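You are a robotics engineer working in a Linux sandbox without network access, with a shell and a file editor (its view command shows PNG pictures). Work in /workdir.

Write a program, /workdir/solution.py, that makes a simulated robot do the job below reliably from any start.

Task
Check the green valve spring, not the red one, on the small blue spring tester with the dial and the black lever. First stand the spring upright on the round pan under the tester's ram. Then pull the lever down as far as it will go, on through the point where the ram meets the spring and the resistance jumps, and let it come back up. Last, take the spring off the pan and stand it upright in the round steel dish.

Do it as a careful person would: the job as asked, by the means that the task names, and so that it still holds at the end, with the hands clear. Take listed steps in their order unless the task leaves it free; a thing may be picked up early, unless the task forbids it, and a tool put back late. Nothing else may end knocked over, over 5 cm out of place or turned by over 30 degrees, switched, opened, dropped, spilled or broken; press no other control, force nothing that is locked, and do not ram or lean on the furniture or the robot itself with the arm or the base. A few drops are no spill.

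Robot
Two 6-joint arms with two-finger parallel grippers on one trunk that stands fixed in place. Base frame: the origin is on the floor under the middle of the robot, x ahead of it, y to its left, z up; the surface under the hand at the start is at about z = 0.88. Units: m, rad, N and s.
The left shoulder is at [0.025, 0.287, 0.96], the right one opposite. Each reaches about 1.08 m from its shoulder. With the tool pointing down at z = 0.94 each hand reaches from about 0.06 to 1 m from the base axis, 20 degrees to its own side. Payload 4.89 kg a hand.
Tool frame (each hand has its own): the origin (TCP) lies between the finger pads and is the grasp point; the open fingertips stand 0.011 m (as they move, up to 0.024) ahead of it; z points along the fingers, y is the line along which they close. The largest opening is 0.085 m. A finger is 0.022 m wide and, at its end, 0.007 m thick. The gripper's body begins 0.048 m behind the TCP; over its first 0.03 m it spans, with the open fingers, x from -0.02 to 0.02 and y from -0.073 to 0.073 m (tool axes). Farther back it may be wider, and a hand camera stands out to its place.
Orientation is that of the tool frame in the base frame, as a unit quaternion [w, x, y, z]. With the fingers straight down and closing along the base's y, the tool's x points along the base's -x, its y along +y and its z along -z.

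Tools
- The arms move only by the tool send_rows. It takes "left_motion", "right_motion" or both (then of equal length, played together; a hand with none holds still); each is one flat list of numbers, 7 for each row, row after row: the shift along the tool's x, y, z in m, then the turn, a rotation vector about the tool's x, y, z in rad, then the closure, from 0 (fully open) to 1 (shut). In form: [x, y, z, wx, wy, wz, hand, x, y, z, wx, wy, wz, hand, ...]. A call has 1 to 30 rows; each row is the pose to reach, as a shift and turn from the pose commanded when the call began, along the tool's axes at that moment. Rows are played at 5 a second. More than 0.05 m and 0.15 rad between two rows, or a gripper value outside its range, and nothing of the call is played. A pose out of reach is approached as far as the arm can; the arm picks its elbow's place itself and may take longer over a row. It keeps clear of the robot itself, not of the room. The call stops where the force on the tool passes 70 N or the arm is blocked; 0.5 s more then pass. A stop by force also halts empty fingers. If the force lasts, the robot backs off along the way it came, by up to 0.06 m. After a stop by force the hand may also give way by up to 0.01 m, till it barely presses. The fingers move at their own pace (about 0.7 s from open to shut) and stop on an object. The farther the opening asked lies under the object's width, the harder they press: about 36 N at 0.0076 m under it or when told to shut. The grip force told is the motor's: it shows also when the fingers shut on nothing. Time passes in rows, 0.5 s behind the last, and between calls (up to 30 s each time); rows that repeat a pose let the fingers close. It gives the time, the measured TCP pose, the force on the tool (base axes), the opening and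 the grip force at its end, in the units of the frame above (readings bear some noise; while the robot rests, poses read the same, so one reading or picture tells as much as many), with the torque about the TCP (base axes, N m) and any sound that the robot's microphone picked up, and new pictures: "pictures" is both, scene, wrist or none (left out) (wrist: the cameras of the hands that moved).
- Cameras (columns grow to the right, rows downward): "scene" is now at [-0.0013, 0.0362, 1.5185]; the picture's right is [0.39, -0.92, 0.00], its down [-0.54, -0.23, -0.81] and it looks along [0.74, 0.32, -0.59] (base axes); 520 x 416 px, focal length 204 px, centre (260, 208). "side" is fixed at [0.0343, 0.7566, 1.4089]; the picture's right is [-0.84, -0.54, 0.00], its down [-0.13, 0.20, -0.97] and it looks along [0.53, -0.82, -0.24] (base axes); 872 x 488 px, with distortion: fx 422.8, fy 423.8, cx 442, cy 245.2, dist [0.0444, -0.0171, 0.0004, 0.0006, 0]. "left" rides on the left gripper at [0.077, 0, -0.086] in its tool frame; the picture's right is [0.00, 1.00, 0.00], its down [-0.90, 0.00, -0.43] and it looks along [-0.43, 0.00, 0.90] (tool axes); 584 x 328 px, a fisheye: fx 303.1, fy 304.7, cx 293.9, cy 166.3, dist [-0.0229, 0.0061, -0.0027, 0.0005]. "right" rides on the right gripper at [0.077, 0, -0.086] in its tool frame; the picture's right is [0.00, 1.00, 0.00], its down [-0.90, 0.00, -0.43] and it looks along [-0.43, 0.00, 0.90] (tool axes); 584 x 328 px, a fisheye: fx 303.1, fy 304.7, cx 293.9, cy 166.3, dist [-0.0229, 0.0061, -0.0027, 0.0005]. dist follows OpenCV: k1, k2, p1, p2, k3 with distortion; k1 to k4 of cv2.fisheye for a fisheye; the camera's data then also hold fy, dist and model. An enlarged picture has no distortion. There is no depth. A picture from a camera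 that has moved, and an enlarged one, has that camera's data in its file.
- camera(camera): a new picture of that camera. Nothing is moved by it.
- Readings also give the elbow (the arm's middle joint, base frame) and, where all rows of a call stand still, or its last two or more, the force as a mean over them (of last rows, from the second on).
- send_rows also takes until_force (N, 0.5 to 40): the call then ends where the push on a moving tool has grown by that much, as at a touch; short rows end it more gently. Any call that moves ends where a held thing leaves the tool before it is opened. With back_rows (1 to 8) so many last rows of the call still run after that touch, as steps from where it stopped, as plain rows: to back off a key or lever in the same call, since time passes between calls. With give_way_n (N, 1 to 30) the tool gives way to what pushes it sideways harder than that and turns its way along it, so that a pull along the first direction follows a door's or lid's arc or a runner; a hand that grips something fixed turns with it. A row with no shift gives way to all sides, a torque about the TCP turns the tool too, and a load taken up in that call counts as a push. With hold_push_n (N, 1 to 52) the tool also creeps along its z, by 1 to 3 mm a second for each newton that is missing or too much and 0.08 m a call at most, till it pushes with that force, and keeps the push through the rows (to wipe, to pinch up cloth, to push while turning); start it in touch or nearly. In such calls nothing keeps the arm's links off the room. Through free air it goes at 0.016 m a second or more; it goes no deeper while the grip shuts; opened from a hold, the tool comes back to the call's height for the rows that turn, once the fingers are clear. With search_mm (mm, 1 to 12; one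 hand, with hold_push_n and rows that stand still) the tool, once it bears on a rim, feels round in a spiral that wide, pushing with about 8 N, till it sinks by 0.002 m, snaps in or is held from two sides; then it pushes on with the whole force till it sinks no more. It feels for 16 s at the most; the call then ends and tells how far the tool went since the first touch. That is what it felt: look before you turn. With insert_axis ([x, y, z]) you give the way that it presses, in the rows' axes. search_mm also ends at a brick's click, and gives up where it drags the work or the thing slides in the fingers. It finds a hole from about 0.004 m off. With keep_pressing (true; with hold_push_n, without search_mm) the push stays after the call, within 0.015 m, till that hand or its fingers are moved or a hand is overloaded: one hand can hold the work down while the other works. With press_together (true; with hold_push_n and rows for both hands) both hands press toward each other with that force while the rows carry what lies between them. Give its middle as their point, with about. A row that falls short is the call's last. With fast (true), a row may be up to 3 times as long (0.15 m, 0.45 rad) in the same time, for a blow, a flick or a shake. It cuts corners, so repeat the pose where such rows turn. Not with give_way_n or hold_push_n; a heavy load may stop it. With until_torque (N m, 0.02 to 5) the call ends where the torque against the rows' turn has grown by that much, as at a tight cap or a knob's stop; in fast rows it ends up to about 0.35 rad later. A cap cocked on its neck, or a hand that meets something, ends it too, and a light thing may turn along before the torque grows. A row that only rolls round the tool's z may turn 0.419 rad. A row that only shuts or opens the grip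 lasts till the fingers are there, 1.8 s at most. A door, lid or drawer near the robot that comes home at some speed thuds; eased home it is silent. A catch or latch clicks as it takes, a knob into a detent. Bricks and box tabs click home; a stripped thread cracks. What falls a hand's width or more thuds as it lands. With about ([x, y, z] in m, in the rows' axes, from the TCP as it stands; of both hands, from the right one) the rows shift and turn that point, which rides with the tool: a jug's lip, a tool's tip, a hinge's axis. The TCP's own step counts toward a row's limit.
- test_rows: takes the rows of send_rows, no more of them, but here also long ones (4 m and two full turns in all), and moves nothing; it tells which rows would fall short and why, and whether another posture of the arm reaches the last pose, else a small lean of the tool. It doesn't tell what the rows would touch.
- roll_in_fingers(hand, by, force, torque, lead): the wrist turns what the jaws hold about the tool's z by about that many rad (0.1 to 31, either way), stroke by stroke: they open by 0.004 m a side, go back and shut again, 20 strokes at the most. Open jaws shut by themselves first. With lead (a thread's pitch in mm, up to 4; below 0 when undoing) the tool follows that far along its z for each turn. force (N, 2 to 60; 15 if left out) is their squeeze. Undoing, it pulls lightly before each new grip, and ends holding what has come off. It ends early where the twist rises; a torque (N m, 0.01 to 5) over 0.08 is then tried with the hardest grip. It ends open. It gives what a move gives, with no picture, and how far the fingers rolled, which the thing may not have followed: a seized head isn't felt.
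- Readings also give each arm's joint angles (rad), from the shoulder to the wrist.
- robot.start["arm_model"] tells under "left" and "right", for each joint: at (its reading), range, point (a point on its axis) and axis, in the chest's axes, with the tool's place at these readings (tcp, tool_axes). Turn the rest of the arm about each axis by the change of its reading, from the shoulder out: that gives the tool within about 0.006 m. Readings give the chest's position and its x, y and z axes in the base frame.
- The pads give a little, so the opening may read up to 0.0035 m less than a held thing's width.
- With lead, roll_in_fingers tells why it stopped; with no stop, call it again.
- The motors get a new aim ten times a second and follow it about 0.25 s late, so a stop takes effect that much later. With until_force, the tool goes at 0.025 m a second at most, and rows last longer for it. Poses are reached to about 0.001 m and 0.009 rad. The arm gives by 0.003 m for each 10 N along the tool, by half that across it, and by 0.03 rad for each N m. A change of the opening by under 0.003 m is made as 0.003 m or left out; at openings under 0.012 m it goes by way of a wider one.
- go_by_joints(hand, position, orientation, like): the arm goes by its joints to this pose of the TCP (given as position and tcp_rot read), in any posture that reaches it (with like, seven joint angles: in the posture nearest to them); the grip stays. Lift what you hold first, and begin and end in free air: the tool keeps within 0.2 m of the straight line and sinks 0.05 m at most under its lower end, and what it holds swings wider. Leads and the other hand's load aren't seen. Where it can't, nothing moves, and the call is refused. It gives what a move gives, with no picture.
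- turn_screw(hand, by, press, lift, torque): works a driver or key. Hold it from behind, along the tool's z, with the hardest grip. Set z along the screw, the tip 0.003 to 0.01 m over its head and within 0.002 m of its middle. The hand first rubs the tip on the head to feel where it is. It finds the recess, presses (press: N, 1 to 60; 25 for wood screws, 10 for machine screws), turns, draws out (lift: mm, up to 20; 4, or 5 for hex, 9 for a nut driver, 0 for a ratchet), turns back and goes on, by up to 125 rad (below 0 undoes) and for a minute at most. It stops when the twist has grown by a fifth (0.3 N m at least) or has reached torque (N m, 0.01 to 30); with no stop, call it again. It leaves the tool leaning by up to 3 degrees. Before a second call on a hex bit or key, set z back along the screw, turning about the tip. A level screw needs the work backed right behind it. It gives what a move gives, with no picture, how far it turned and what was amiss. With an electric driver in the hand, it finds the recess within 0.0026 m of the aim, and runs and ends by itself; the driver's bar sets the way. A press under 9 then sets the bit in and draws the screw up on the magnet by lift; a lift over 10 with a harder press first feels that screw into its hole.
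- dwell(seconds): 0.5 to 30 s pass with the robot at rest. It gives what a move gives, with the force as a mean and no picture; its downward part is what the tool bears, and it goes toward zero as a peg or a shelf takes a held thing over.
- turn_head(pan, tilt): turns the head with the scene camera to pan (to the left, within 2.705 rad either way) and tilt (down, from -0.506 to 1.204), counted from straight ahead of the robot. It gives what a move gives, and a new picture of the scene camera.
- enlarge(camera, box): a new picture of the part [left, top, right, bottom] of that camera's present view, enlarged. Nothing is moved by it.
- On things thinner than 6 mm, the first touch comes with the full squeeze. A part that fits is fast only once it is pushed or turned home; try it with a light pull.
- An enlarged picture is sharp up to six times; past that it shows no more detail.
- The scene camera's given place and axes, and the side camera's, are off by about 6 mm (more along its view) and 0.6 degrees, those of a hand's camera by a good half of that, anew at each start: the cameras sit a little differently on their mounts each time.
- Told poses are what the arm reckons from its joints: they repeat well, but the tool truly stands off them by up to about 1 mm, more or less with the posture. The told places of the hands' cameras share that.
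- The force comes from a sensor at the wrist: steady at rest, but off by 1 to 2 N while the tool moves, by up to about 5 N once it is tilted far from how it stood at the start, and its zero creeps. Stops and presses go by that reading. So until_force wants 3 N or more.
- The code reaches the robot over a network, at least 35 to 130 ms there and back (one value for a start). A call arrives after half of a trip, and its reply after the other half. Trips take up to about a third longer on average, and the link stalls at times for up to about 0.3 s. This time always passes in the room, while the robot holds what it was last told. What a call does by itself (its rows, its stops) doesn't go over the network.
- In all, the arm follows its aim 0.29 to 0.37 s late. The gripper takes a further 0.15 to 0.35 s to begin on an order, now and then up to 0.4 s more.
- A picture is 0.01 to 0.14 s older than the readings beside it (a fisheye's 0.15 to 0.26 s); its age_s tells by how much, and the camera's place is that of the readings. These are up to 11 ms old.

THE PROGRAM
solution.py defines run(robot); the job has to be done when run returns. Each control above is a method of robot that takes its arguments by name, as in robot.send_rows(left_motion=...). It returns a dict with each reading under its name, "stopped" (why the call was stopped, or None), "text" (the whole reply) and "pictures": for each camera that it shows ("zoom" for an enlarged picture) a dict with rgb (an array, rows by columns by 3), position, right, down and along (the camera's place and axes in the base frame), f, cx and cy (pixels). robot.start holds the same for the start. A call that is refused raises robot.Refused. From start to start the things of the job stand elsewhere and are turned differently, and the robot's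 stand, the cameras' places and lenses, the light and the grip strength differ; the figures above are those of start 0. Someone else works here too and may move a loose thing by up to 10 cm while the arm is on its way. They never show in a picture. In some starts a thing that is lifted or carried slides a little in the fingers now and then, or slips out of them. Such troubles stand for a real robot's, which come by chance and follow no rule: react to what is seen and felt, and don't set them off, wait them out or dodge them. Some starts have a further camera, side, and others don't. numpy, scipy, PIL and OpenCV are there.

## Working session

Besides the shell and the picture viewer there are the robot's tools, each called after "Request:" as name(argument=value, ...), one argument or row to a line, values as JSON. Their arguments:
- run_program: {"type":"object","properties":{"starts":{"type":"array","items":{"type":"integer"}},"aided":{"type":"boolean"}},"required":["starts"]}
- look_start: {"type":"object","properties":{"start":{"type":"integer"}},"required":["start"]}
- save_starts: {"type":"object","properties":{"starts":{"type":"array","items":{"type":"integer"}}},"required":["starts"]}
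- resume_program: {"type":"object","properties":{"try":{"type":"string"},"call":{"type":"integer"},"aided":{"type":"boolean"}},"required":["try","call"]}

Start 0 reads:
clock: 0.0
left_position: [0.3255, 0.2108, 1.4409]
left_tcp_rot: [-0.002, -0.002, 1.0, -0.001]
left_ft_force: [0.0, 0.0, 0.0]
left_torque: [0.0, 0.0, 0.0]
left_gripper_width: 0.0851
left_finger_force: 0.0
left_joint angles: [0.258, -0.098, 0.0, 0.796, 0.696, 1.567, 0.262]
left_elbow: [0.018, 0.424, 1.383]
right_position: [0.3762, -0.0956, 1.4406]
right_tcp_rot: [0.0, 0.0, 1.0, 0.0]
right_ft_force: [0.0, 0.0, 0.0]
right_torque: [0.0, 0.0, 0.0]
right_gripper_width: 0.0851
right_finger_force: 0.1
right_joint angles: [0.499, 0.211, 0.0, 0.459, 0.67, 1.571, 0.499]
right_elbow: [0.1351, -0.371, 1.3759]
chest position: [0.0001, -0.0, 0.9601]
chest axes: [[1.0, -0.0002, 0.0], [0.0002, 1.0, 0.0], [0.0, 0.0, 1.0]]
head pan, tilt: [0.403, 0.632]
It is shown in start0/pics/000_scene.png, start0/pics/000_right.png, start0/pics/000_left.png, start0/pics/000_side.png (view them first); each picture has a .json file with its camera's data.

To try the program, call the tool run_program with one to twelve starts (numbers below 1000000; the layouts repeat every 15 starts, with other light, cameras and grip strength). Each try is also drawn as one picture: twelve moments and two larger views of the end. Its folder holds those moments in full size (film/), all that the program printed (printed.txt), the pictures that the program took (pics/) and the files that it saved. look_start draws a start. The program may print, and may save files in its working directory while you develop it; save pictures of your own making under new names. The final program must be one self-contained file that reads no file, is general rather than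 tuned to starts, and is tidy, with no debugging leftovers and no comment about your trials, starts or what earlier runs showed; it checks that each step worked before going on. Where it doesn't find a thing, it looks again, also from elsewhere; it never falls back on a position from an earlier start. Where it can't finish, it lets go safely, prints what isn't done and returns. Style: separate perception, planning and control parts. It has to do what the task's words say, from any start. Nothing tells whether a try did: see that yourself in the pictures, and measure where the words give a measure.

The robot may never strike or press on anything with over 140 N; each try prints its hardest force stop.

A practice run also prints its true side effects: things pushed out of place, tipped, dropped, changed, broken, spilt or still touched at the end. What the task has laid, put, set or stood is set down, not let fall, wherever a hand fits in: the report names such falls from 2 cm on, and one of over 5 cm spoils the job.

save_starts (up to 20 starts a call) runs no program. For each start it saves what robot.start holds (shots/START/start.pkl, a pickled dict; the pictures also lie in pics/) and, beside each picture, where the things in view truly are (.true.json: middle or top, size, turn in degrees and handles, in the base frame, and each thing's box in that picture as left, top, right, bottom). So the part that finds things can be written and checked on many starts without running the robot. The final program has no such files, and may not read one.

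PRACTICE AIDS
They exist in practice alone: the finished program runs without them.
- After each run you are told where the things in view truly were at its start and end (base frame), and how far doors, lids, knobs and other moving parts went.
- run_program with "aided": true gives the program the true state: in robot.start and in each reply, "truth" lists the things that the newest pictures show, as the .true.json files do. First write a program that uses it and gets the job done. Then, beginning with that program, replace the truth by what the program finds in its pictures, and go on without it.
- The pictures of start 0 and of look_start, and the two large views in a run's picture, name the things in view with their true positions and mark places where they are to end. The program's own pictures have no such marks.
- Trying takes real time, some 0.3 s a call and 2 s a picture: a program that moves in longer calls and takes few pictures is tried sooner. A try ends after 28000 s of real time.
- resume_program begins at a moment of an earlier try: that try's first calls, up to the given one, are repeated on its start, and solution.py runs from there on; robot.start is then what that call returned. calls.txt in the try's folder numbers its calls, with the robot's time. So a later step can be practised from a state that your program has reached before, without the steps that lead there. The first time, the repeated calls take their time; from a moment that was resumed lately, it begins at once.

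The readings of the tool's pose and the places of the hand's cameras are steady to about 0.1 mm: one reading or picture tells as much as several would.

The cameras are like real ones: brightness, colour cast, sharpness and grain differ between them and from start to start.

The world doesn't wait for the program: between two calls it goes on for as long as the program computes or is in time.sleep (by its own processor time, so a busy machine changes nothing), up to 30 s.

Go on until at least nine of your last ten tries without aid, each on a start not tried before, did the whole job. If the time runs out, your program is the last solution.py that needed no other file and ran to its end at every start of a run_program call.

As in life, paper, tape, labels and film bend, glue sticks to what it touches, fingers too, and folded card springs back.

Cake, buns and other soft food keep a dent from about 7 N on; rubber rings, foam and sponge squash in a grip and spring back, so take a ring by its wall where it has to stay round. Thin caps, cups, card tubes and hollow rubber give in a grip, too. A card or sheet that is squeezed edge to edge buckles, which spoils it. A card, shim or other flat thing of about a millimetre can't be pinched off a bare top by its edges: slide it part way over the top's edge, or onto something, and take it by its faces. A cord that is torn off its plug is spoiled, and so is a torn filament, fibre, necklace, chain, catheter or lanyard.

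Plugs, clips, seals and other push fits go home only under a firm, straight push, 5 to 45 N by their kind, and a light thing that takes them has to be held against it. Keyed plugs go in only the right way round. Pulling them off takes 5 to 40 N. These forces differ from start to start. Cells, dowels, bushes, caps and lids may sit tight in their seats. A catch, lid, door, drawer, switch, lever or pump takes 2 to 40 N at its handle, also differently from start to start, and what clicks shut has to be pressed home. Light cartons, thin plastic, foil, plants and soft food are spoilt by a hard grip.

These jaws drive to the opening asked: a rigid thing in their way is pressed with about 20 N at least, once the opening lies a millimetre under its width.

```bash
cd /workdir; ls -laR . | head -50; for f in start0/pics/*.json; do echo $f; cat $f; echo; done; nproc; free -g; python3 -V; pip list 2>/dev/null
```

```text
.:
total 16
drwxr-xr-x  4 agent agent 4096 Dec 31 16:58 .
drwxr-xr-x 22 root  root  4096 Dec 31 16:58 ..
drwxr-xr-x  2 agent agent 4096 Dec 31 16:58 pics
drwxr-xr-x  3 agent agent 4096 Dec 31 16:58 start0

./pics:
total 8
drwxr-xr-x 2 agent agent 4096 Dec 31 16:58 .
drwxr-xr-x 4 agent agent 4096 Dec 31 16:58 ..

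./start0:
total 12
drwxr-xr-x 3 agent agent 4096 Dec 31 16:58 .
drwxr-xr-x 4 agent agent 4096 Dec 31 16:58 ..
drwxr-xr-x 2 agent agent 4096 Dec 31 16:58 pics

./start0/pics:
total 1604
drwxr-xr-x 2 agent agent   4096 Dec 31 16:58 .
drwxr-xr-x 3 agent agent   4096 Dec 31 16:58 ..
-rw-r--r-- 1 agent agent    274 Jan  1  1970 000_left.json
-rw-r--r-- 1 agent agent 293456 Jan  1  1970 000_left.png
-rw-r--r-- 1 agent agent    266 Jan  1  1970 000_right.json
-rw-r--r-- 1 agent agent 308336 Jan  1  1970 000_right.png
-rw-r--r-- 1 agent agent    199 Jan  1  1970 000_scene.json
-rw-r--r-- 1 agent agent 391782 Jan  1  1970 000_scene.png
-rw-r--r-- 1 agent agent    276 Jan  1  1970 000_side.json
-rw-r--r-- 1 agent agent 618412 Jan  1  1970 000_side.png
start0/pics/000_left.json
{"position": [0.2496, 0.2108, 1.5271], "right": [-0.0044, 1.0, -0.0023], "down": [0.9043, 0.0049, 0.4269], "along": [0.4269, -0.0002, -0.9043], "f": 303.1, "cx": 293.9, "cy": 166.3, "fy": 304.7, "dist": [-0.0229, 0.0061, -0.0027, 0.0005], "model": "fisheye", "age_s": 0.172}
start0/pics/000_right.json
{"position": [0.299, -0.095, 1.5261], "right": [-0.0, 1.0, -0.0002], "down": [0.9029, 0.0002, 0.43], "along": [0.43, -0.0002, -0.9029], "f": 303.1, "cx": 293.9, "cy": 166.3, "fy": 304.7, "dist": [-0.0229, 0.0061, -0.0027, 0.0005], "model": "fisheye", "age_s": 0.237}
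start0/pics/000_scene.json
{"position": [-0.0013, 0.0362, 1.5185], "right": [0.3928, -0.9196, 0.0], "down": [-0.5438, -0.2323, -0.8065], "along": [0.7416, 0.3168, -0.5913], "f": 203.8, "cx": 260.0, "cy": 208.0, "age_s": 0.121}
start0/pics/000_side.json
{"position": [0.0343, 0.7566, 1.4089], "right": [-0.8406, -0.5417, 0.0], "down": [-0.1288, 0.1999, -0.9713], "along": [0.5261, -0.8165, -0.2378], "f": 422.8, "cx": 442.0, "cy": 245.2, "fy": 423.8, "dist": [0.0444, -0.0171, 0.0004, 0.0006, 0], "model": "radial", "age_s": 0.11}
2
               total        used        free      shared  buff/cache   available
Mem:               3           0           3           0           0           3
Swap:              0           0           0
Python 3.13.15
```

View /workdir/start0/pics/000_scene.png

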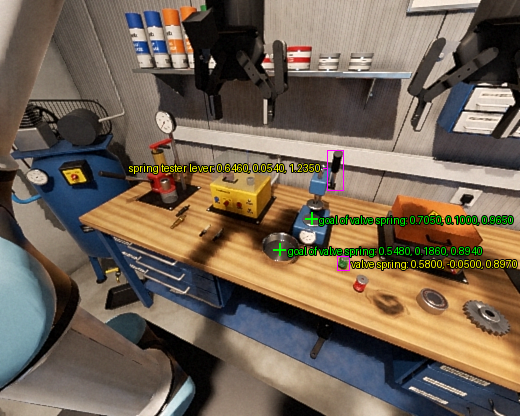

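View /workdir/start0/pics/000_right.png

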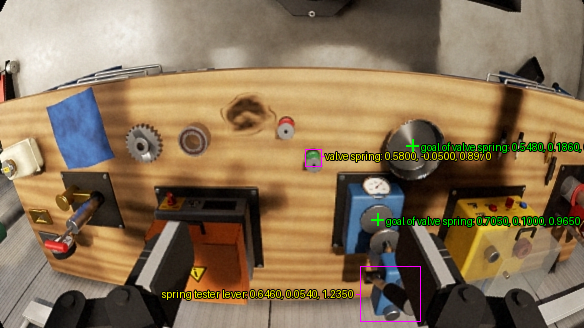

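View /workdir/start0/pics/000_left.png

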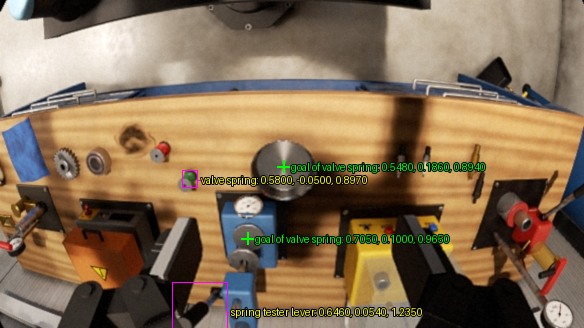

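View /workdir/start0/pics/000_side.png

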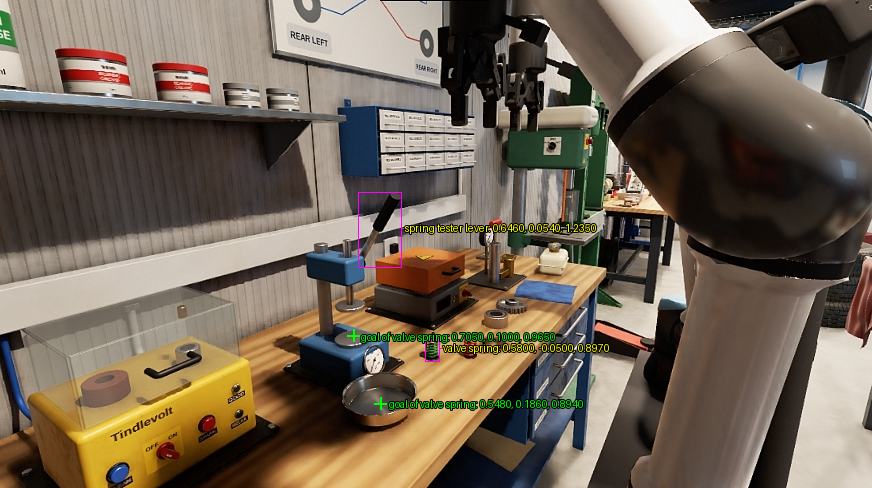

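Request:
save_starts(
  starts=[0,1,2,3,4,5,6,7,8,9,10,11,12,13,14,15,16,17,18,19],
)

```text
shots/0: start.pkl, pics/000_scene.true.json, pics/000_right.true.json, pics/000_left.true.json, pics/000_side.true.json
shots/1: start.pkl, pics/000_scene.true.json, pics/000_right.true.json, pics/000_left.true.json, pics/000_side.true.json
shots/2: start.pkl, pics/000_scene.true.json, pics/000_right.true.json, pics/000_left.true.json, pics/000_side.true.json
shots/3: start.pkl, pics/000_scene.true.json, pics/000_right.true.json, pics/000_left.true.json, pics/000_side.true.json
shots/4: start.pkl, pics/000_scene.true.json, pics/000_right.true.json, pics/000_left.true.json, pics/000_side.true.json
shots/5: start.pkl, pics/000_scene.true.json, pics/000_right.true.json, pics/000_left.true.json, pics/000_side.true.json
shots/6: start.pkl, pics/000_scene.true.json, pics/000_right.true.json, pics/000_left.true.json, pics/000_side.true.json
shots/7: start.pkl, pics/000_scene.true.json, pics/000_right.true.json, pics/000_left.true.json, pics/000_side.true.json
shots/8: start.pkl, pics/000_scene.true.json, pics/000_right.true.json, pics/000_left.true.json, pics/000_side.true.json
shots/9: start.pkl, pics/000_scene.true.json, pics/000_right.true.json, pics/000_left.true.json, pics/000_side.true.json
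shots/10: start.pkl, pics/000_scene.true.json, pics/000_right.true.json, pics/000_left.true.json, pics/000_side.true.json
shots/11: start.pkl, pics/000_scene.true.json, pics/000_right.true.json, pics/000_left.true.json, pics/000_side.true.json
shots/12: start.pkl, pics/000_scene.true.json, pics/000_right.true.json, pics/000_left.true.json, pics/000_side.true.json
shots/13: start.pkl, pics/000_scene.true.json, pics/000_right.true.json, pics/000_left.true.json, pics/000_side.true.json
shots/14: start.pkl, pics/000_scene.true.json, pics/000_right.true.json, pics/000_left.true.json, pics/000_side.true.json
shots/15: start.pkl, pics/000_scene.true.json, pics/000_right.true.json, pics/000_left.true.json, pics/000_side.true.json
shots/16: start.pkl, pics/000_scene.true.json, pics/000_right.true.json, pics/000_left.true.json, pics/000_side.true.json
shots/17: start.pkl, pics/000_scene.true.json, pics/000_right.true.json, pics/000_left.true.json, pics/000_side.true.json
shots/18: start.pkl, pics/000_scene.true.json, pics/000_right.true.json, pics/000_left.true.json, pics/000_side.true.json
shots/19: start.pkl, pics/000_scene.true.json, pics/000_right.true.json, pics/000_left.true.json, pics/000_side.true.json
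```

```bash
cd /workdir; ls -la shots/0 shots/0/pics; for f in shots/0/pics/*.true.json; do echo $f; cat $f; echo; done; python3 -c "
import pickle
d=pickle.load(open('shots/0/start.pkl','rb'))
for k,v in d.items():
    if k=='pictures':
        for c,p in v.items(): print(c,{a:(b if a!='rgb' else b.shape) for a,b in p.items()})
    else: print(k,v)
"; python3 -c "import cv2, scipy, numpy, PIL; print(cv2.__version__, scipy.__version__, numpy.__version__, PIL.__version__)"
```

```text
shots/0:
total 3024
drwxr-xr-x  3 agent agent    4096 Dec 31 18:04 .
drwxr-xr-x 22 agent agent    4096 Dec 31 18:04 ..
drwxr-xr-x  2 agent agent    4096 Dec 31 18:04 pics
-rw-r--r--  1 agent agent 3080324 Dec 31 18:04 start.pkl

shots/0/pics:
total 1660
drwxr-xr-x 2 agent agent   4096 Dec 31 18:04 .
drwxr-xr-x 3 agent agent   4096 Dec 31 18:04 ..
-rw-r--r-- 1 agent agent    274 Jan  1  1970 000_left.json
-rw-r--r-- 1 agent agent 301795 Jan  1  1970 000_left.png
-rw-r--r-- 1 agent agent    632 Jan  1  1970 000_left.true.json
-rw-r--r-- 1 agent agent    266 Jan  1  1970 000_right.json
-rw-r--r-- 1 agent agent 318204 Jan  1  1970 000_right.png
-rw-r--r-- 1 agent agent    632 Jan  1  1970 000_right.true.json
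-rw-r--r-- 1 agent agent    199 Jan  1  1970 000_scene.json
-rw-r--r-- 1 agent agent 397160 Jan  1  1970 000_scene.png
-rw-r--r-- 1 agent agent    632 Jan  1  1970 000_scene.true.json
-rw-r--r-- 1 agent agent    276 Jan  1  1970 000_side.json
-rw-r--r-- 1 agent agent 635180 Jan  1  1970 000_side.png
-rw-r--r-- 1 agent agent    632 Jan  1  1970 000_side.true.json
shots/0/pics/000_left.true.json
{"time_s": 0.0, "things": [{"name": "valve spring", "centre": [0.58, -0.05, 0.897], "size": [0.036, 0.034, 0.034], "yaw": -159.0, "tilt": 0, "foot_top_z": [0.88, 0.914], "box": [182, 170, 197, 187]}, {"name": "spring tester pan", "top": [0.705, 0.1, 0.965], "size": [0.044, 0.044], "yaw": -90.0}, {"name": "spring tester lever", "centre": [0.646, 0.054, 1.235], "handles": [[0.627, 0.054, 1.262]], "moves": "turns", "axis": [0.0, -1.0, 0.0], "pivot": [0.72, 0.054, 1.13], "now": -0.0, "shut_open": [0.0, 75.0], "box": [172, 282, 227, 338]}, {"name": "parts dish", "top": [0.548, 0.186, 0.894], "size": [0.094, 0.094], "yaw": 57.0}]}
shots/0/pics/000_right.true.json
{"time_s": 0.0, "things": [{"name": "valve spring", "centre": [0.58, -0.05, 0.897], "size": [0.036, 0.034, 0.034], "yaw": -159.0, "tilt": 0, "foot_top_z": [0.88, 0.914], "box": [305, 149, 321, 166]}, {"name": "spring tester pan", "top": [0.705, 0.1, 0.965], "size": [0.044, 0.044], "yaw": -90.0}, {"name": "spring tester lever", "centre": [0.646, 0.054, 1.235], "handles": [[0.627, 0.054, 1.262]], "moves": "turns", "axis": [0.0, -1.0, 0.0], "pivot": [0.72, 0.054, 1.13], "now": -0.0, "shut_open": [0.0, 75.0], "box": [360, 266, 420, 321]}, {"name": "parts dish", "top": [0.548, 0.186, 0.894], "size": [0.094, 0.094], "yaw": 57.0}]}
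shots/0/pics/000_scene.true.json
{"time_s": 0.0, "things": [{"name": "valve spring", "centre": [0.58, -0.05, 0.897], "size": [0.036, 0.034, 0.034], "yaw": -159.0, "tilt": 0, "foot_top_z": [0.88, 0.914], "box": [337, 256, 349, 270]}, {"name": "spring tester pan", "top": [0.705, 0.1, 0.965], "size": [0.044, 0.044], "yaw": -90.0}, {"name": "spring tester lever", "centre": [0.646, 0.054, 1.235], "handles": [[0.627, 0.054, 1.262]], "moves": "turns", "axis": [0.0, -1.0, 0.0], "pivot": [0.72, 0.054, 1.13], "now": -0.0, "shut_open": [0.0, 75.0], "box": [327, 150, 343, 190]}, {"name": "parts dish", "top": [0.548, 0.186, 0.894], "size": [0.094, 0.094], "yaw": 57.0}]}
shots/0/pics/000_side.true.json
{"time_s": 0.0, "things": [{"name": "valve spring", "centre": [0.58, -0.05, 0.897], "size": [0.036, 0.034, 0.034], "yaw": -159.0, "tilt": 0, "foot_top_z": [0.88, 0.914], "box": [425, 341, 439, 361]}, {"name": "spring tester pan", "top": [0.705, 0.1, 0.965], "size": [0.044, 0.044], "yaw": -90.0}, {"name": "spring tester lever", "centre": [0.646, 0.054, 1.235], "handles": [[0.627, 0.054, 1.262]], "moves": "turns", "axis": [0.0, -1.0, 0.0], "pivot": [0.72, 0.054, 1.13], "now": -0.0, "shut_open": [0.0, 75.0], "box": [358, 192, 401, 267]}, {"name": "parts dish", "top": [0.548, 0.186, 0.894], "size": [0.094, 0.094], "yaw": 57.0}]}
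stopped None
text clock: 0.0
left_position: [0.3255, 0.2108, 1.4409]
left_tcp_rot: [-0.002, -0.002, 1.0, -0.001]
left_ft_force: [0.0, 0.0, 0.0]
left_torque: [0.0, 0.0, 0.0]
left_gripper_width: 0.0851
left_finger_force: 0.0
left_joint angles: [0.258, -0.098, 0.0, 0.796, 0.696, 1.567, 0.262]
left_elbow: [0.018, 0.424, 1.383]
right_position: [0.3762, -0.0956, 1.4406]
right_tcp_rot: [0.0, 0.0, 1.0, 0.0]
right_ft_force: [0.0, 0.0, 0.0]
right_torque: [0.0, 0.0, 0.0]
right_gripper_width: 0.0851
right_finger_force: 0.1
right_joint angles: [0.499, 0.211, 0.0, 0.459, 0.67, 1.571, 0.499]
right_elbow: [0.1351, -0.371, 1.3759]
chest position: [0.0001, -0.0, 0.9601]
chest axes: [[1.0, -0.0002, 0.0], [0.0002, 1.0, 0.0], [0.0, 0.0, 1.0]]
head pan, tilt: [0.403, 0.632]
clock 0.0
left_position [0.3255, 0.2108, 1.4409]
left_tcp_rot [-0.002, -0.002, 1.0, -0.001]
left_ft_force [0.0, 0.0, 0.0]
left_torque [0.0, 0.0, 0.0]
left_gripper_width 0.0851
left_finger_force 0.0
left_joint angles [0.258, -0.098, 0.0, 0.796, 0.696, 1.567, 0.262]
left_elbow [0.018, 0.424, 1.383]
right_position [0.3762, -0.0956, 1.4406]
right_tcp_rot [0.0, 0.0, 1.0, 0.0]
right_ft_force [0.0, 0.0, 0.0]
right_torque [0.0, 0.0, 0.0]
right_gripper_width 0.0851
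right_finger_force 0.1
right_joint angles [0.499, 0.211, 0.0, 0.459, 0.67, 1.571, 0.499]
right_elbow [0.1351, -0.371, 1.3759]
chest position [0.0001, -0.0, 0.9601]
chest axes [[1.0, -0.0002, 0.0], [0.0002, 1.0, 0.0], [0.0, 0.0, 1.0]]
head pan, tilt [0.403, 0.632]
scene {'position': array([-1.3000e-03,  3.6200e-02,  1.5185e+00]), 'right': array([ 0.3928, -0.9196,  0.    ]), 'down': array([-0.5438, -0.2323, -0.8065]), 'along': array([ 0.7416,  0.3168, -0.5913]), 'f': 203.8, 'cx': 260.0, 'cy': 208.0, 'age_s': 0.121, 'rgb': (416, 520, 3)}
right {'position': array([ 0.299 , -0.095 ,  1.5261]), 'right': array([-0.e+00,  1.e+00, -2.e-04]), 'down': array([9.029e-01, 2.000e-04, 4.300e-01]), 'along': array([ 4.300e-01, -2.000e-04, -9.029e-01]), 'f': 303.1, 'cx': 293.9, 'cy': 166.3, 'fy': 304.7, 'dist': array([-0.0229,  0.0061, -0.0027,  0.0005]), 'model': 'fisheye', 'age_s': 0.237, 'rgb': (328, 584, 3)}
left {'position': array([0.2496, 0.2108, 1.5271]), 'right': array([-0.0044,  1.    , -0.0023]), 'down': array([0.9043, 0.0049, 0.4269]), 'along': array([ 4.269e-01, -2.000e-04, -9.043e-01]), 'f': 303.1, 'cx': 293.9, 'cy': 166.3, 'fy': 304.7, 'dist': array([-0.0229,  0.0061, -0.0027,  0.0005]), 'model': 'fisheye', 'age_s': 0.172, 'rgb': (328, 584, 3)}
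side {'position': array([0.0343, 0.7566, 1.4089]), 'right': array([-0.8406, -0.5417,  0.    ]), 'down': array([-0.1288,  0.1999, -0.9713]), 'along': array([ 0.5261, -0.8165, -0.2378]), 'f': 422.8, 'cx': 442.0, 'cy': 245.2, 'fy': 423.8, 'dist': array([ 0.0444, -0.0171,  0.0004,  0.0006,  0.    ]), 'model': 'radial', 'age_s': 0.11, 'rgb': (488, 872, 3)}
arm_model {'left': {'at': [0.25761, -0.09774, 0.0, 0.79639, 0.69639, 1.56765, 0.2618], 'range': [[-2.96706, 2.96706], [-1.65806, 1.95477], [0.0, 0.0], [0.03491, 2.86234], [-1.15192, 4.76475], [-2.96706, 2.96706], [-3.05433, 3.05433]], 'point': [[0.06, 0.42, 0.0], [0.0248, 0.2866, 0.0], [0.0248, 0.2866, 0.0], [0.0181, 0.4238, 0.423], [0.2619, 0.3595, 0.7231], [0.2296, 0.2367, 0.7231], [0.326, 0.211, 0.6229]], 'axis': [[0.0, 0.0, -1.0], [0.2548, 0.967, 0.0], [0.0, 0.0, 0.0], [0.2548, 0.967, 0.0], [-0.2548, -0.967, 0.0], [0.967, -0.2548, -0.0024], [0.0031, 0.0024, 1.0]], 'slides': [False, False, False, False, False, False, False], 'tcp': [0.3255, 0.2107, 0.4808], 'tool_axes': [[-1.0, -0.0041, 0.0031], [-0.0041, 1.0, -0.0024], [-0.0031, -0.0024, -1.0]]}, 'right': {'at': [0.49829, 0.21136, 0.0, 0.45955, 0.6709, 1.57132, 0.49829], 'range': [[-2.96706, 2.96706], [-1.65806, 1.95477], [0.0, 0.0], [0.03491, 2.86234], [-1.15192, 4.76475], [-2.96706, 2.96706], [-3.05433, 3.05433]], 'point': [[0.06, -0.42, 0.0], [-0.006, -0.2988, 0.0], [-0.006, -0.2988, 0.0], [0.135, -0.3712, 0.4155], [0.349, -0.2548, 0.7226], [0.2883, -0.1432, 0.7226], [0.3762, -0.0955, 0.6226]], 'axis': [[0.0, 0.0, 1.0], [-0.4779, 0.8784, 0.0], [0.0, 0.0, 0.0], [-0.4779, 0.8784, 0.0], [0.4779, -0.8784, 0.0], [-0.8784, -0.4779, -0.0001], [0.0003, -0.0003, -1.0]], 'slides': [False, False, False, False, False, False, False], 'tcp': [0.3763, -0.0955, 0.4806], 'tool_axes':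 [[-1.0, 0.0, -0.0003], [0.0, 1.0, -0.0003], [0.0003, -0.0003, -1.0]]}}
4.12.0 1.16.1 2.3.5 12.3.0
```

```bash
cd /workdir; cat > summ.py <<'E'
import pickle, json, glob, sys, os
import numpy as np
for s in sorted(int(x) for x in os.listdir('shots')):
    d=pickle.load(open(f'shots/{s}/start.pkl','rb'))
    th={}
    vis={}
    for f in glob.glob(f'shots/{s}/pics/*.true.json'):
        j=json.load(open(f))
        for t in j['things']:
            th[t['name']]=t
            vis.setdefault(t['name'],[]).append(os.path.basename(f)[4:7])
    print('==',s,list(d['pictures']),'L',d['left_position'],'R',d['right_position'],'chest',d['chest position'],d['chest axes'][0],'head',d['head pan, tilt'])
    for n,t in th.items():
        print('   ',{k:v for k,v in t.items() if k not in('box','moves')}, vis[n])
E
python3 summ.py
```

```text
== 0 ['scene', 'right', 'left', 'side'] L [0.3255, 0.2108, 1.4409] R [0.3762, -0.0956, 1.4406] chest [0.0001, -0.0, 0.9601] [1.0, -0.0002, 0.0] head [0.403, 0.632]
    {'name': 'valve spring', 'centre': [0.58, -0.05, 0.897], 'size': [0.036, 0.034, 0.034], 'yaw': -159.0, 'tilt': 0, 'foot_top_z': [0.88, 0.914]} ['sid', 'sce', 'rig', 'lef']
    {'name': 'spring tester pan', 'top': [0.705, 0.1, 0.965], 'size': [0.044, 0.044], 'yaw': -90.0} ['sid', 'sce', 'rig', 'lef']
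    {'name': 'spring tester lever', 'centre': [0.646, 0.054, 1.235], 'handles': [[0.627, 0.054, 1.262]], 'axis': [0.0, -1.0, 0.0], 'pivot': [0.72, 0.054, 1.13], 'now': -0.0, 'shut_open': [0.0, 75.0]} ['sid', 'sce', 'rig', 'lef']
    {'name': 'parts dish', 'top': [0.548, 0.186, 0.894], 'size': [0.094, 0.094], 'yaw': 57.0} ['sid', 'sce', 'rig', 'lef']
== 1 ['scene', 'right', 'left', 'side'] L [0.3757, 0.0985, 1.4407] R [0.347, -0.1736, 1.4406] chest [-0.0001, 0.0001, 0.9602] [1.0, -0.0002, 0.0] head [-0.009, 0.635]
    {'name': 'valve spring', 'centre': [0.624, -0.144, 0.897], 'size': [0.036, 0.034, 0.034], 'yaw': -59.0, 'tilt': 0, 'foot_top_z': [0.88, 0.914]} ['sid', 'sce', 'rig', 'lef']
    {'name': 'spring tester pan', 'top': [0.755, -0.05, 0.965], 'size': [0.044, 0.044], 'yaw': -90.0} ['sid', 'sce', 'rig', 'lef']
    {'name': 'spring tester lever', 'centre': [0.696, -0.096, 1.235], 'handles': [[0.677, -0.096, 1.262]], 'axis': [0.0, -1.0, 0.0], 'pivot': [0.77, -0.096, 1.13], 'now': -0.0, 'shut_open': [0.0, 75.0]} ['sid', 'sce', 'rig', 'lef']
    {'name': 'parts dish', 'top': [0.587, 0.121, 0.894], 'size': [0.094, 0.094], 'yaw': 27.0} ['sid', 'sce', 'rig', 'lef']
== 2 ['scene', 'right', 'left', 'side'] L [0.369, 0.1211, 1.4409] R [0.3483, -0.1711, 1.4409] chest [0.0001, -0.0001, 0.96] [1.0, -0.0002, 0.0] head [-0.335, 0.627]
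    {'name': 'valve spring', 'centre': [0.574, -0.129, 0.897], 'size': [0.036, 0.034, 0.034], 'yaw': -161.0, 'tilt': 0, 'foot_top_z': [0.88, 0.914]} ['sid', 'sce', 'rig', 'lef']
    {'name': 'spring tester pan', 'top': [0.755, -0.05, 0.965], 'size': [0.044, 0.044], 'yaw': -90.0} ['sid', 'sce', 'rig', 'lef']
    {'name': 'spring tester lever', 'centre': [0.696, -0.096, 1.235], 'handles': [[0.677, -0.096, 1.262]], 'axis': [0.0, -1.0, 0.0], 'pivot': [0.77, -0.096, 1.13], 'now': -0.0, 'shut_open': [0.0, 75.0]} ['sid', 'sce', 'rig', 'lef']
    {'name': 'parts dish', 'top': [0.59, 0.014, 0.894], 'size': [0.094, 0.094], 'yaw': 110.0} ['sid', 'sce', 'rig', 'lef']
== 3 ['scene', 'right', 'left', 'side'] L [0.3742, 0.1036, 1.4406] R [0.3078, -0.2361, 1.4407] chest [0.0001, 0.0001, 0.9601] [1.0, 0.0, 0.0] head [0.155, 0.504]
    {'name': 'valve spring', 'centre': [0.739, -0.222, 0.897], 'size': [0.036, 0.034, 0.034], 'yaw': -130.0, 'tilt': 0, 'foot_top_z': [0.88, 0.914]} ['sid', 'sce', 'rig', 'lef']
    {'name': 'spring tester pan', 'top': [0.755, -0.1, 0.965], 'size': [0.044, 0.044], 'yaw': -90.0} ['sid', 'sce', 'rig', 'lef']
    {'name': 'spring tester lever', 'centre': [0.696, -0.146, 1.235], 'handles': [[0.677, -0.146, 1.262]], 'axis': [0.0, -1.0, 0.0], 'pivot': [0.77, -0.146, 1.13], 'now': -0.0, 'shut_open': [0.0, 75.0]} ['sid', 'sce', 'rig', 'lef']
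    {'name': 'parts dish', 'top': [0.545, 0.029, 0.894], 'size': [0.094, 0.094], 'yaw': 18.0} ['sid', 'sce', 'rig', 'lef']
== 4 ['scene', 'right', 'left', 'side'] L [0.3724, 0.1086, 1.4415] R [0.3239, -0.2136, 1.4405] chest [-0.0002, 0.0001, 0.9599] [1.0, -0.0002, 0.0] head [-0.443, 0.513]
    {'name': 'valve spring', 'centre': [0.534, -0.211, 0.897], 'size': [0.036, 0.034, 0.034], 'yaw': 8.0, 'tilt': 0, 'foot_top_z': [0.88, 0.914]} ['sid', 'sce', 'rig', 'lef']
    {'name': 'spring tester pan', 'top': [0.755, -0.1, 0.965], 'size': [0.044, 0.044], 'yaw': -90.0} ['sid', 'sce', 'rig', 'lef']
    {'name': 'spring tester lever', 'centre': [0.696, -0.146, 1.235], 'handles': [[0.677, -0.146, 1.262]], 'axis': [0.0, -1.0, 0.0], 'pivot': [0.77, -0.146, 1.13], 'now': -0.0, 'shut_open': [0.0, 75.0]} ['sid', 'sce', 'rig', 'lef']
    {'name': 'parts dish', 'top': [0.587, -0.087, 0.894], 'size': [0.094, 0.094], 'yaw': 164.0} ['sid', 'sce', 'rig', 'lef']
== 5 ['scene', 'right', 'left', 'side'] L [0.3295, 0.2045, 1.4409] R [0.3691, -0.1201, 1.4404] chest [-0.0001, -0.0001, 0.9598] [1.0, 0.0, 0.0] head [0.286, 0.565]
    {'name': 'valve spring', 'centre': [0.502, -0.095, 0.897], 'size': [0.036, 0.034, 0.034], 'yaw': -30.0, 'tilt': 0, 'foot_top_z': [0.88, 0.914]} ['sid', 'sce', 'rig', 'lef']
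    {'name': 'spring tester pan', 'top': [0.705, 0.1, 0.965], 'size': [0.044, 0.044], 'yaw': -90.0} ['sid', 'sce', 'rig', 'lef']
    {'name': 'spring tester lever', 'centre': [0.646, 0.054, 1.235], 'handles': [[0.627, 0.054, 1.262]], 'axis': [0.0, -1.0, 0.0], 'pivot': [0.72, 0.054, 1.13], 'now': -0.0, 'shut_open': [0.0, 75.0]} ['sid', 'sce', 'rig', 'lef']
    {'name': 'parts dish', 'top': [0.606, 0.281, 0.894], 'size': [0.094, 0.094], 'yaw': -89.0} ['sid', 'sce', 'rig', 'lef']
== 6 ['scene', 'right', 'left', 'side'] L [0.5128, 0.2821, 1.2306] R [0.3122, -0.3567, 1.4408] chest [-0.0001, 0.0, 0.9598] [1.0, 0.0002, 0.0] head [-0.515, 0.492]
    {'name': 'valve spring', 'centre': [0.383, -0.634, 0.897], 'size': [0.036, 0.034, 0.034], 'yaw': 133.0, 'tilt': 0, 'foot_top_z': [0.88, 0.914]} ['sid', 'sce', 'rig', 'lef']
    {'name': 'spring tester pan', 'top': [0.569, -0.569, 0.965], 'size': [0.044, 0.044], 'yaw': -135.0} ['sid', 'sce', 'rig', 'lef']
    {'name': 'spring tester lever', 'centre': [0.495, -0.56, 1.235], 'handles': [[0.482, -0.547, 1.262]], 'axis': [-0.71, -0.71, 0.0], 'pivot': [0.547, -0.612, 1.13], 'now': -0.0, 'shut_open': [0.0, 75.0]} ['sid', 'sce', 'rig', 'lef']
    {'name': 'parts dish', 'top': [0.511, -0.322, 0.894], 'size': [0.094, 0.094], 'yaw': 3.0} ['sid', 'sce', 'rig', 'lef']
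== 7 ['scene', 'right', 'left', 'side'] L [0.3839, 0.0565, 1.4407] R [0.3393, -0.1881, 1.4641] chest [-0.0001, 0.0002, 0.96] [1.0, 0.0, 0.0] head [0.148, 0.569]
    {'name': 'valve spring', 'centre': [0.637, -0.174, 0.897], 'size': [0.036, 0.034, 0.034], 'yaw': 166.0, 'tilt': 0, 'foot_top_z': [0.88, 0.914]} ['sid', 'sce', 'rig', 'lef']
    {'name': 'spring tester pan', 'top': [0.755, -0.1, 0.965], 'size': [0.044, 0.044], 'yaw': -90.0} ['sid', 'sce', 'rig', 'lef']
    {'name': 'spring tester lever', 'centre': [0.696, -0.146, 1.235], 'handles': [[0.677, -0.146, 1.262]], 'axis': [0.0, -1.0, 0.0], 'pivot': [0.77, -0.146, 1.13], 'now': -0.0, 'shut_open': [0.0, 75.0]} ['sid', 'sce', 'rig', 'lef']
    {'name': 'parts dish', 'top': [0.564, 0.023, 0.894], 'size': [0.094, 0.094], 'yaw': 31.0} ['sid', 'sce', 'rig', 'lef']
== 8 ['scene', 'right', 'left', 'side'] L [0.3673, 0.1246, 1.4409] R [0.3626, -0.1385, 1.4409] chest [0.0, 0.0, 0.96] [1.0, 0.0, 0.0] head [0.202, 0.583]
    {'name': 'valve spring', 'centre': [0.469, 0.064, 0.897], 'size': [0.036, 0.034, 0.034], 'yaw': -166.0, 'tilt': 0, 'foot_top_z': [0.88, 0.914]} ['sid', 'sce', 'rig', 'lef']
    {'name': 'spring tester pan', 'top': [0.755, -0.05, 0.965], 'size': [0.044, 0.044], 'yaw': -90.0} ['sid', 'sce', 'rig', 'lef']
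    {'name': 'spring tester lever', 'centre': [0.696, -0.096, 1.235], 'handles': [[0.677, -0.096, 1.262]], 'axis': [0.0, -1.0, 0.0], 'pivot': [0.77, -0.096, 1.13], 'now': -0.0, 'shut_open': [0.0, 75.0]} ['sid', 'sce', 'rig', 'lef']
    {'name': 'parts dish', 'top': [0.645, 0.156, 0.894], 'size': [0.094, 0.094], 'yaw': 174.0} ['sid', 'sce', 'rig', 'lef']
== 9 ['scene', 'right', 'left', 'side'] L [0.376, 0.0959, 1.4408] R [0.3267, -0.2093, 1.4403] chest [-0.0001, 0.0001, 0.96] [1.0, -0.0002, 0.0] head [-0.007, 0.66]
    {'name': 'valve spring', 'centre': [0.544, -0.334, 0.897], 'size': [0.036, 0.034, 0.034], 'yaw': 8.0, 'tilt': 0, 'foot_top_z': [0.88, 0.914]} ['sid', 'sce', 'rig', 'lef']
    {'name': 'spring tester pan', 'top': [0.755, -0.15, 0.965], 'size': [0.044, 0.044], 'yaw': -90.0} ['sid', 'sce', 'rig', 'lef']
    {'name': 'spring tester lever', 'centre': [0.696, -0.196, 1.235], 'handles': [[0.677, -0.196, 1.262]], 'axis': [0.0, -1.0, 0.0], 'pivot': [0.77, -0.196, 1.13], 'now': -0.0, 'shut_open': [0.0, 75.0]} ['sid', 'sce', 'rig', 'lef']
    {'name': 'parts dish', 'top': [0.519, 0.071, 0.894], 'size': [0.094, 0.094], 'yaw': -104.0} ['sid', 'sce', 'rig', 'lef']
== 10 ['scene', 'right', 'left', 'side'] L [0.3481, 0.1716, 1.4409] R [0.3364, -0.1921, 1.4409] chest [-0.0, 0.0001, 0.9599] [1.0, -0.0002, 0.0] head [0.091, 0.541]
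    {'name': 'valve spring', 'centre': [0.563, -0.043, 0.897], 'size': [0.036, 0.034, 0.034], 'yaw': -5.0, 'tilt': 0, 'foot_top_z': [0.88, 0.914]} ['sid', 'sce', 'rig', 'lef']
    {'name': 'spring tester pan', 'top': [0.755, -0.05, 0.965], 'size': [0.044, 0.044], 'yaw': -90.0} ['sid', 'sce', 'rig', 'lef']
    {'name': 'spring tester lever', 'centre': [0.696, -0.096, 1.235], 'handles': [[0.677, -0.096, 1.262]], 'axis': [0.0, -1.0, 0.0], 'pivot': [0.77, -0.096, 1.13], 'now': -0.0, 'shut_open': [0.0, 75.0]} ['sid', 'sce', 'rig', 'lef']
    {'name': 'parts dish', 'top': [0.628, 0.147, 0.894], 'size': [0.094, 0.094], 'yaw': -126.0} ['sid', 'sce', 'rig', 'lef']
== 11 ['scene', 'right', 'left', 'side'] L [0.3411, 0.1846, 1.4404] R [0.3503, -0.1668, 1.4412] chest [0.0001, 0.0002, 0.9601] [1.0, -0.0002, 0.0] head [0.049, 0.538]
    {'name': 'valve spring', 'centre': [0.629, 0.057, 0.897], 'size': [0.036, 0.034, 0.034], 'yaw': 155.0, 'tilt': 0, 'foot_top_z': [0.88, 0.914]} ['sid', 'sce', 'rig', 'lef']
    {'name': 'spring tester pan', 'top': [0.755, -0.05, 0.965], 'size': [0.044, 0.044], 'yaw': -90.0} ['sid', 'sce', 'rig', 'lef']
    {'name': 'spring tester lever', 'centre': [0.696, -0.096, 1.235], 'handles': [[0.677, -0.096, 1.262]], 'axis': [0.0, -1.0, 0.0], 'pivot': [0.77, -0.096, 1.13], 'now': -0.0, 'shut_open': [0.0, 75.0]} ['sid', 'sce', 'rig', 'lef']
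    {'name': 'parts dish', 'top': [0.579, 0.176, 0.894], 'size': [0.094, 0.094], 'yaw': -4.0} ['sid', 'sce', 'rig', 'lef']
== 12 ['scene', 'right', 'left', 'side'] L [0.3636, 0.1357, 1.4407] R [0.3274, -0.2076, 1.4408] chest [-0.0, 0.0001, 0.9601] [1.0, -0.0002, 0.0] head [-0.232, 0.667]
    {'name': 'valve spring', 'centre': [0.668, -0.323, 0.897], 'size': [0.036, 0.034, 0.034], 'yaw': 83.0, 'tilt': 0, 'foot_top_z': [0.88, 0.914]} ['sid', 'sce', 'rig', 'lef']
    {'name': 'spring tester pan', 'top': [0.755, -0.05, 0.965], 'size': [0.044, 0.044], 'yaw': -90.0} ['sid', 'sce', 'rig', 'lef']
    {'name': 'spring tester lever', 'centre': [0.696, -0.096, 1.235], 'handles': [[0.677, -0.096, 1.262]], 'axis': [0.0, -1.0, 0.0], 'pivot': [0.77, -0.096, 1.13], 'now': -0.0, 'shut_open': [0.0, 75.0]} ['sid', 'sce', 'rig', 'lef']
    {'name': 'parts dish', 'top': [0.551, 0.085, 0.894], 'size': [0.094, 0.094], 'yaw': 27.0} ['sid', 'sce', 'rig', 'lef']
== 13 ['scene', 'right', 'left', 'side'] L [0.3595, 0.146, 1.4408] R [0.3401, -0.1872, 1.4404] chest [0.0001, 0.0002, 0.9599] [1.0, -0.0002, 0.0] head [-0.237, 0.71]
    {'name': 'valve spring', 'centre': [0.535, -0.256, 0.897], 'size': [0.036, 0.034, 0.034], 'yaw': -72.0, 'tilt': 0, 'foot_top_z': [0.88, 0.914]} ['sid', 'sce', 'rig', 'lef']
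    {'name': 'spring tester pan', 'top': [0.755, -0.05, 0.965], 'size': [0.044, 0.044], 'yaw': -90.0} ['sid', 'sce', 'rig', 'lef']
    {'name': 'spring tester lever', 'centre': [0.696, -0.096, 1.235], 'handles': [[0.677, -0.096, 1.262]], 'axis': [0.0, -1.0, 0.0], 'pivot': [0.77, -0.096, 1.13], 'now': -0.0, 'shut_open': [0.0, 75.0]} ['sid', 'sce', 'rig', 'lef']
    {'name': 'parts dish', 'top': [0.557, 0.171, 0.894], 'size': [0.094, 0.094], 'yaw': 66.0} ['sid', 'sce', 'rig', 'lef']
== 14 ['scene', 'right', 'left', 'side'] L [0.3789, 0.0864, 1.4401] R [0.3451, -0.1764, 1.4413] chest [0.0, 0.0001, 0.9599] [1.0, -0.0002, 0.0] head [0.093, 0.529]
    {'name': 'valve spring', 'centre': [0.697, -0.18, 0.897], 'size': [0.036, 0.034, 0.034], 'yaw': -51.0, 'tilt': 0, 'foot_top_z': [0.88, 0.914]} ['sid', 'sce', 'rig', 'lef']
    {'name': 'spring tester pan', 'top': [0.755, -0.05, 0.965], 'size': [0.044, 0.044], 'yaw': -90.0} ['sid', 'sce', 'rig', 'lef']
    {'name': 'spring tester lever', 'centre': [0.696, -0.096, 1.235], 'handles': [[0.677, -0.096, 1.262]], 'axis': [0.0, -1.0, 0.0], 'pivot': [0.77, -0.096, 1.13], 'now': -0.0, 'shut_open': [0.0, 75.0]} ['sid', 'sce', 'rig', 'lef']
    {'name': 'parts dish', 'top': [0.518, 0.147, 0.894], 'size': [0.094, 0.094], 'yaw': -118.0} ['sid', 'sce', 'rig', 'lef']
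== 15 ['scene', 'right', 'left', 'side'] L [0.3484, 0.1713, 1.4405] R [0.3776, -0.0868, 1.4403] chest [-0.0, 0.0001, 0.96] [1.0, -0.0002, 0.0] head [0.405, 0.553]
    {'name': 'valve spring', 'centre': [0.58, -0.05, 0.897], 'size': [0.036, 0.034, 0.034], 'yaw': -159.0, 'tilt': 0, 'foot_top_z': [0.88, 0.914]} ['sid', 'sce', 'rig', 'lef']
    {'name': 'spring tester pan', 'top': [0.705, 0.1, 0.965], 'size': [0.044, 0.044], 'yaw': -90.0} ['sid', 'sce', 'rig', 'lef']
    {'name': 'spring tester lever', 'centre': [0.646, 0.054, 1.235], 'handles': [[0.627, 0.054, 1.262]], 'axis': [0.0, -1.0, 0.0], 'pivot': [0.72, 0.054, 1.13], 'now': -0.0, 'shut_open': [0.0, 75.0]} ['sid', 'sce', 'rig', 'lef']
    {'name': 'parts dish', 'top': [0.548, 0.186, 0.894], 'size': [0.094, 0.094], 'yaw': 57.0} ['sid', 'sce', 'rig', 'lef']
== 16 ['scene', 'right', 'left', 'side'] L [0.3726, 0.1097, 1.4404] R [0.3243, -0.2114, 1.441] chest [-0.0, 0.0, 0.9601] [1.0, -0.0002, 0.0] head [0.199, 0.668]
    {'name': 'valve spring', 'centre': [0.624, -0.144, 0.897], 'size': [0.036, 0.034, 0.034], 'yaw': -59.0, 'tilt': 0, 'foot_top_z': [0.88, 0.914]} ['sid', 'sce', 'rig', 'lef']
    {'name': 'spring tester pan', 'top': [0.755, -0.05, 0.965], 'size': [0.044, 0.044], 'yaw': -90.0} ['sid', 'sce', 'rig', 'lef']
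    {'name': 'spring tester lever', 'centre': [0.696, -0.096, 1.235], 'handles': [[0.677, -0.096, 1.262]], 'axis': [0.0, -1.0, 0.0], 'pivot': [0.77, -0.096, 1.13], 'now': -0.0, 'shut_open': [0.0, 75.0]} ['sid', 'sce', 'rig', 'lef']
    {'name': 'parts dish', 'top': [0.587, 0.121, 0.894], 'size': [0.094, 0.094], 'yaw': 27.0} ['sid', 'sce', 'rig', 'lef']
== 17 ['scene', 'right', 'left', 'side'] L [0.3611, 0.1422, 1.4411] R [0.35, -0.1671, 1.4413] chest [0.0001, -0.0001, 0.9602] [1.0, 0.0, 0.0] head [-0.342, 0.525]
    {'name': 'valve spring', 'centre': [0.574, -0.129, 0.897], 'size': [0.036, 0.034, 0.034], 'yaw': -161.0, 'tilt': 0, 'foot_top_z': [0.88, 0.914]} ['sid', 'sce', 'rig', 'lef']
    {'name': 'spring tester pan', 'top': [0.755, -0.05, 0.965], 'size': [0.044, 0.044], 'yaw': -90.0} ['sid', 'sce', 'rig', 'lef']
    {'name': 'spring tester lever', 'centre': [0.696, -0.096, 1.235], 'handles': [[0.677, -0.096, 1.262]], 'axis': [0.0, -1.0, 0.0], 'pivot': [0.77, -0.096, 1.13], 'now': -0.0, 'shut_open': [0.0, 75.0]} ['sid', 'sce', 'rig', 'lef']
    {'name': 'parts dish', 'top': [0.59, 0.014, 0.894], 'size': [0.094, 0.094], 'yaw': 110.0} ['sid', 'sce', 'rig', 'lef']
== 18 ['scene', 'right', 'left', 'side'] L [0.3787, 0.0843, 1.4407] R [0.3226, -0.2157, 1.4405] chest [0.0001, -0.0, 0.96] [1.0, -0.0002, 0.0] head [0.003, 0.625]
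    {'name': 'valve spring', 'centre': [0.739, -0.222, 0.897], 'size': [0.036, 0.034, 0.034], 'yaw': -130.0, 'tilt': 0, 'foot_top_z': [0.88, 0.914]} ['sid', 'sce', 'rig', 'lef']
    {'name': 'spring tester pan', 'top': [0.755, -0.1, 0.965], 'size': [0.044, 0.044], 'yaw': -90.0} ['sid', 'sce', 'rig', 'lef']
    {'name': 'spring tester lever', 'centre': [0.696, -0.146, 1.235], 'handles': [[0.677, -0.146, 1.262]], 'axis': [0.0, -1.0, 0.0], 'pivot': [0.77, -0.146, 1.13], 'now': -0.0, 'shut_open': [0.0, 75.0]} ['sid', 'sce', 'rig', 'lef']
    {'name': 'parts dish', 'top': [0.545, 0.029, 0.894], 'size': [0.094, 0.094], 'yaw': 18.0} ['sid', 'sce', 'rig', 'lef']
== 19 ['scene', 'right', 'left', 'side'] L [0.386, 0.0404, 1.4401] R [0.3038, -0.2423, 1.4412] chest [0.0001, -0.0, 0.9599] [1.0, -0.0002, 0.0] head [-0.22, 0.63]
    {'name': 'valve spring', 'centre': [0.534, -0.211, 0.897], 'size': [0.036, 0.034, 0.034], 'yaw': 8.0, 'tilt': 0, 'foot_top_z': [0.88, 0.914]} ['sid', 'sce', 'rig', 'lef']
    {'name': 'spring tester pan', 'top': [0.755, -0.1, 0.965], 'size': [0.044, 0.044], 'yaw': -90.0} ['sid', 'sce', 'rig', 'lef']
    {'name': 'spring tester lever', 'centre': [0.696, -0.146, 1.235], 'handles': [[0.677, -0.146, 1.262]], 'axis': [0.0, -1.0, 0.0], 'pivot': [0.77, -0.146, 1.13], 'now': -0.0, 'shut_open': [0.0, 75.0]} ['sid', 'sce', 'rig', 'lef']
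    {'name': 'parts dish', 'top': [0.587, -0.087, 0.894], 'size': [0.094, 0.094], 'yaw': 164.0} ['sid', 'sce', 'rig', 'lef']
```

```bash
cd /workdir; mkdir -p v; cat > mont.py <<'E'
import sys, cv2, numpy as np
def mont(files, cols, out, scale=1.0):
    ims=[cv2.imread(f) for f in files]
    ims=[cv2.resize(i,None,fx=scale,fy=scale,interpolation=cv2.INTER_AREA if scale<1 else cv2.INTER_CUBIC) for i in ims]
    h=max(i.shape[0] for i in ims); w=max(i.shape[1] for i in ims)
    rows=(len(ims)+cols-1)//cols
    M=np.zeros((rows*h,cols*w,3),np.uint8)
    for k,i in enumerate(ims):
        M[k//cols*h:k//cols*h+i.shape[0],k%cols*w:k%cols*w+i.shape[1]]=i
        cv2.putText(M,files[k][-32:],(k%cols*w+3,k//cols*h+12),0,0.4,(0,255,255),1)
    cv2.imwrite(out,M)
if __name__=='__main__':
    mont(sys.argv[4:],int(sys.argv[2]),sys.argv[1],float(sys.argv[3]))
E
python3 mont.py v/a.png 3 1 shots/{1,2,3,4,5,6,7,8,9}/pics/000_scene.png; python3 mont.py v/b.png 3 1 shots/{10,11,12,13,14,15,16,17,18}/pics/000_scene.png
```

```text
(no output)
```

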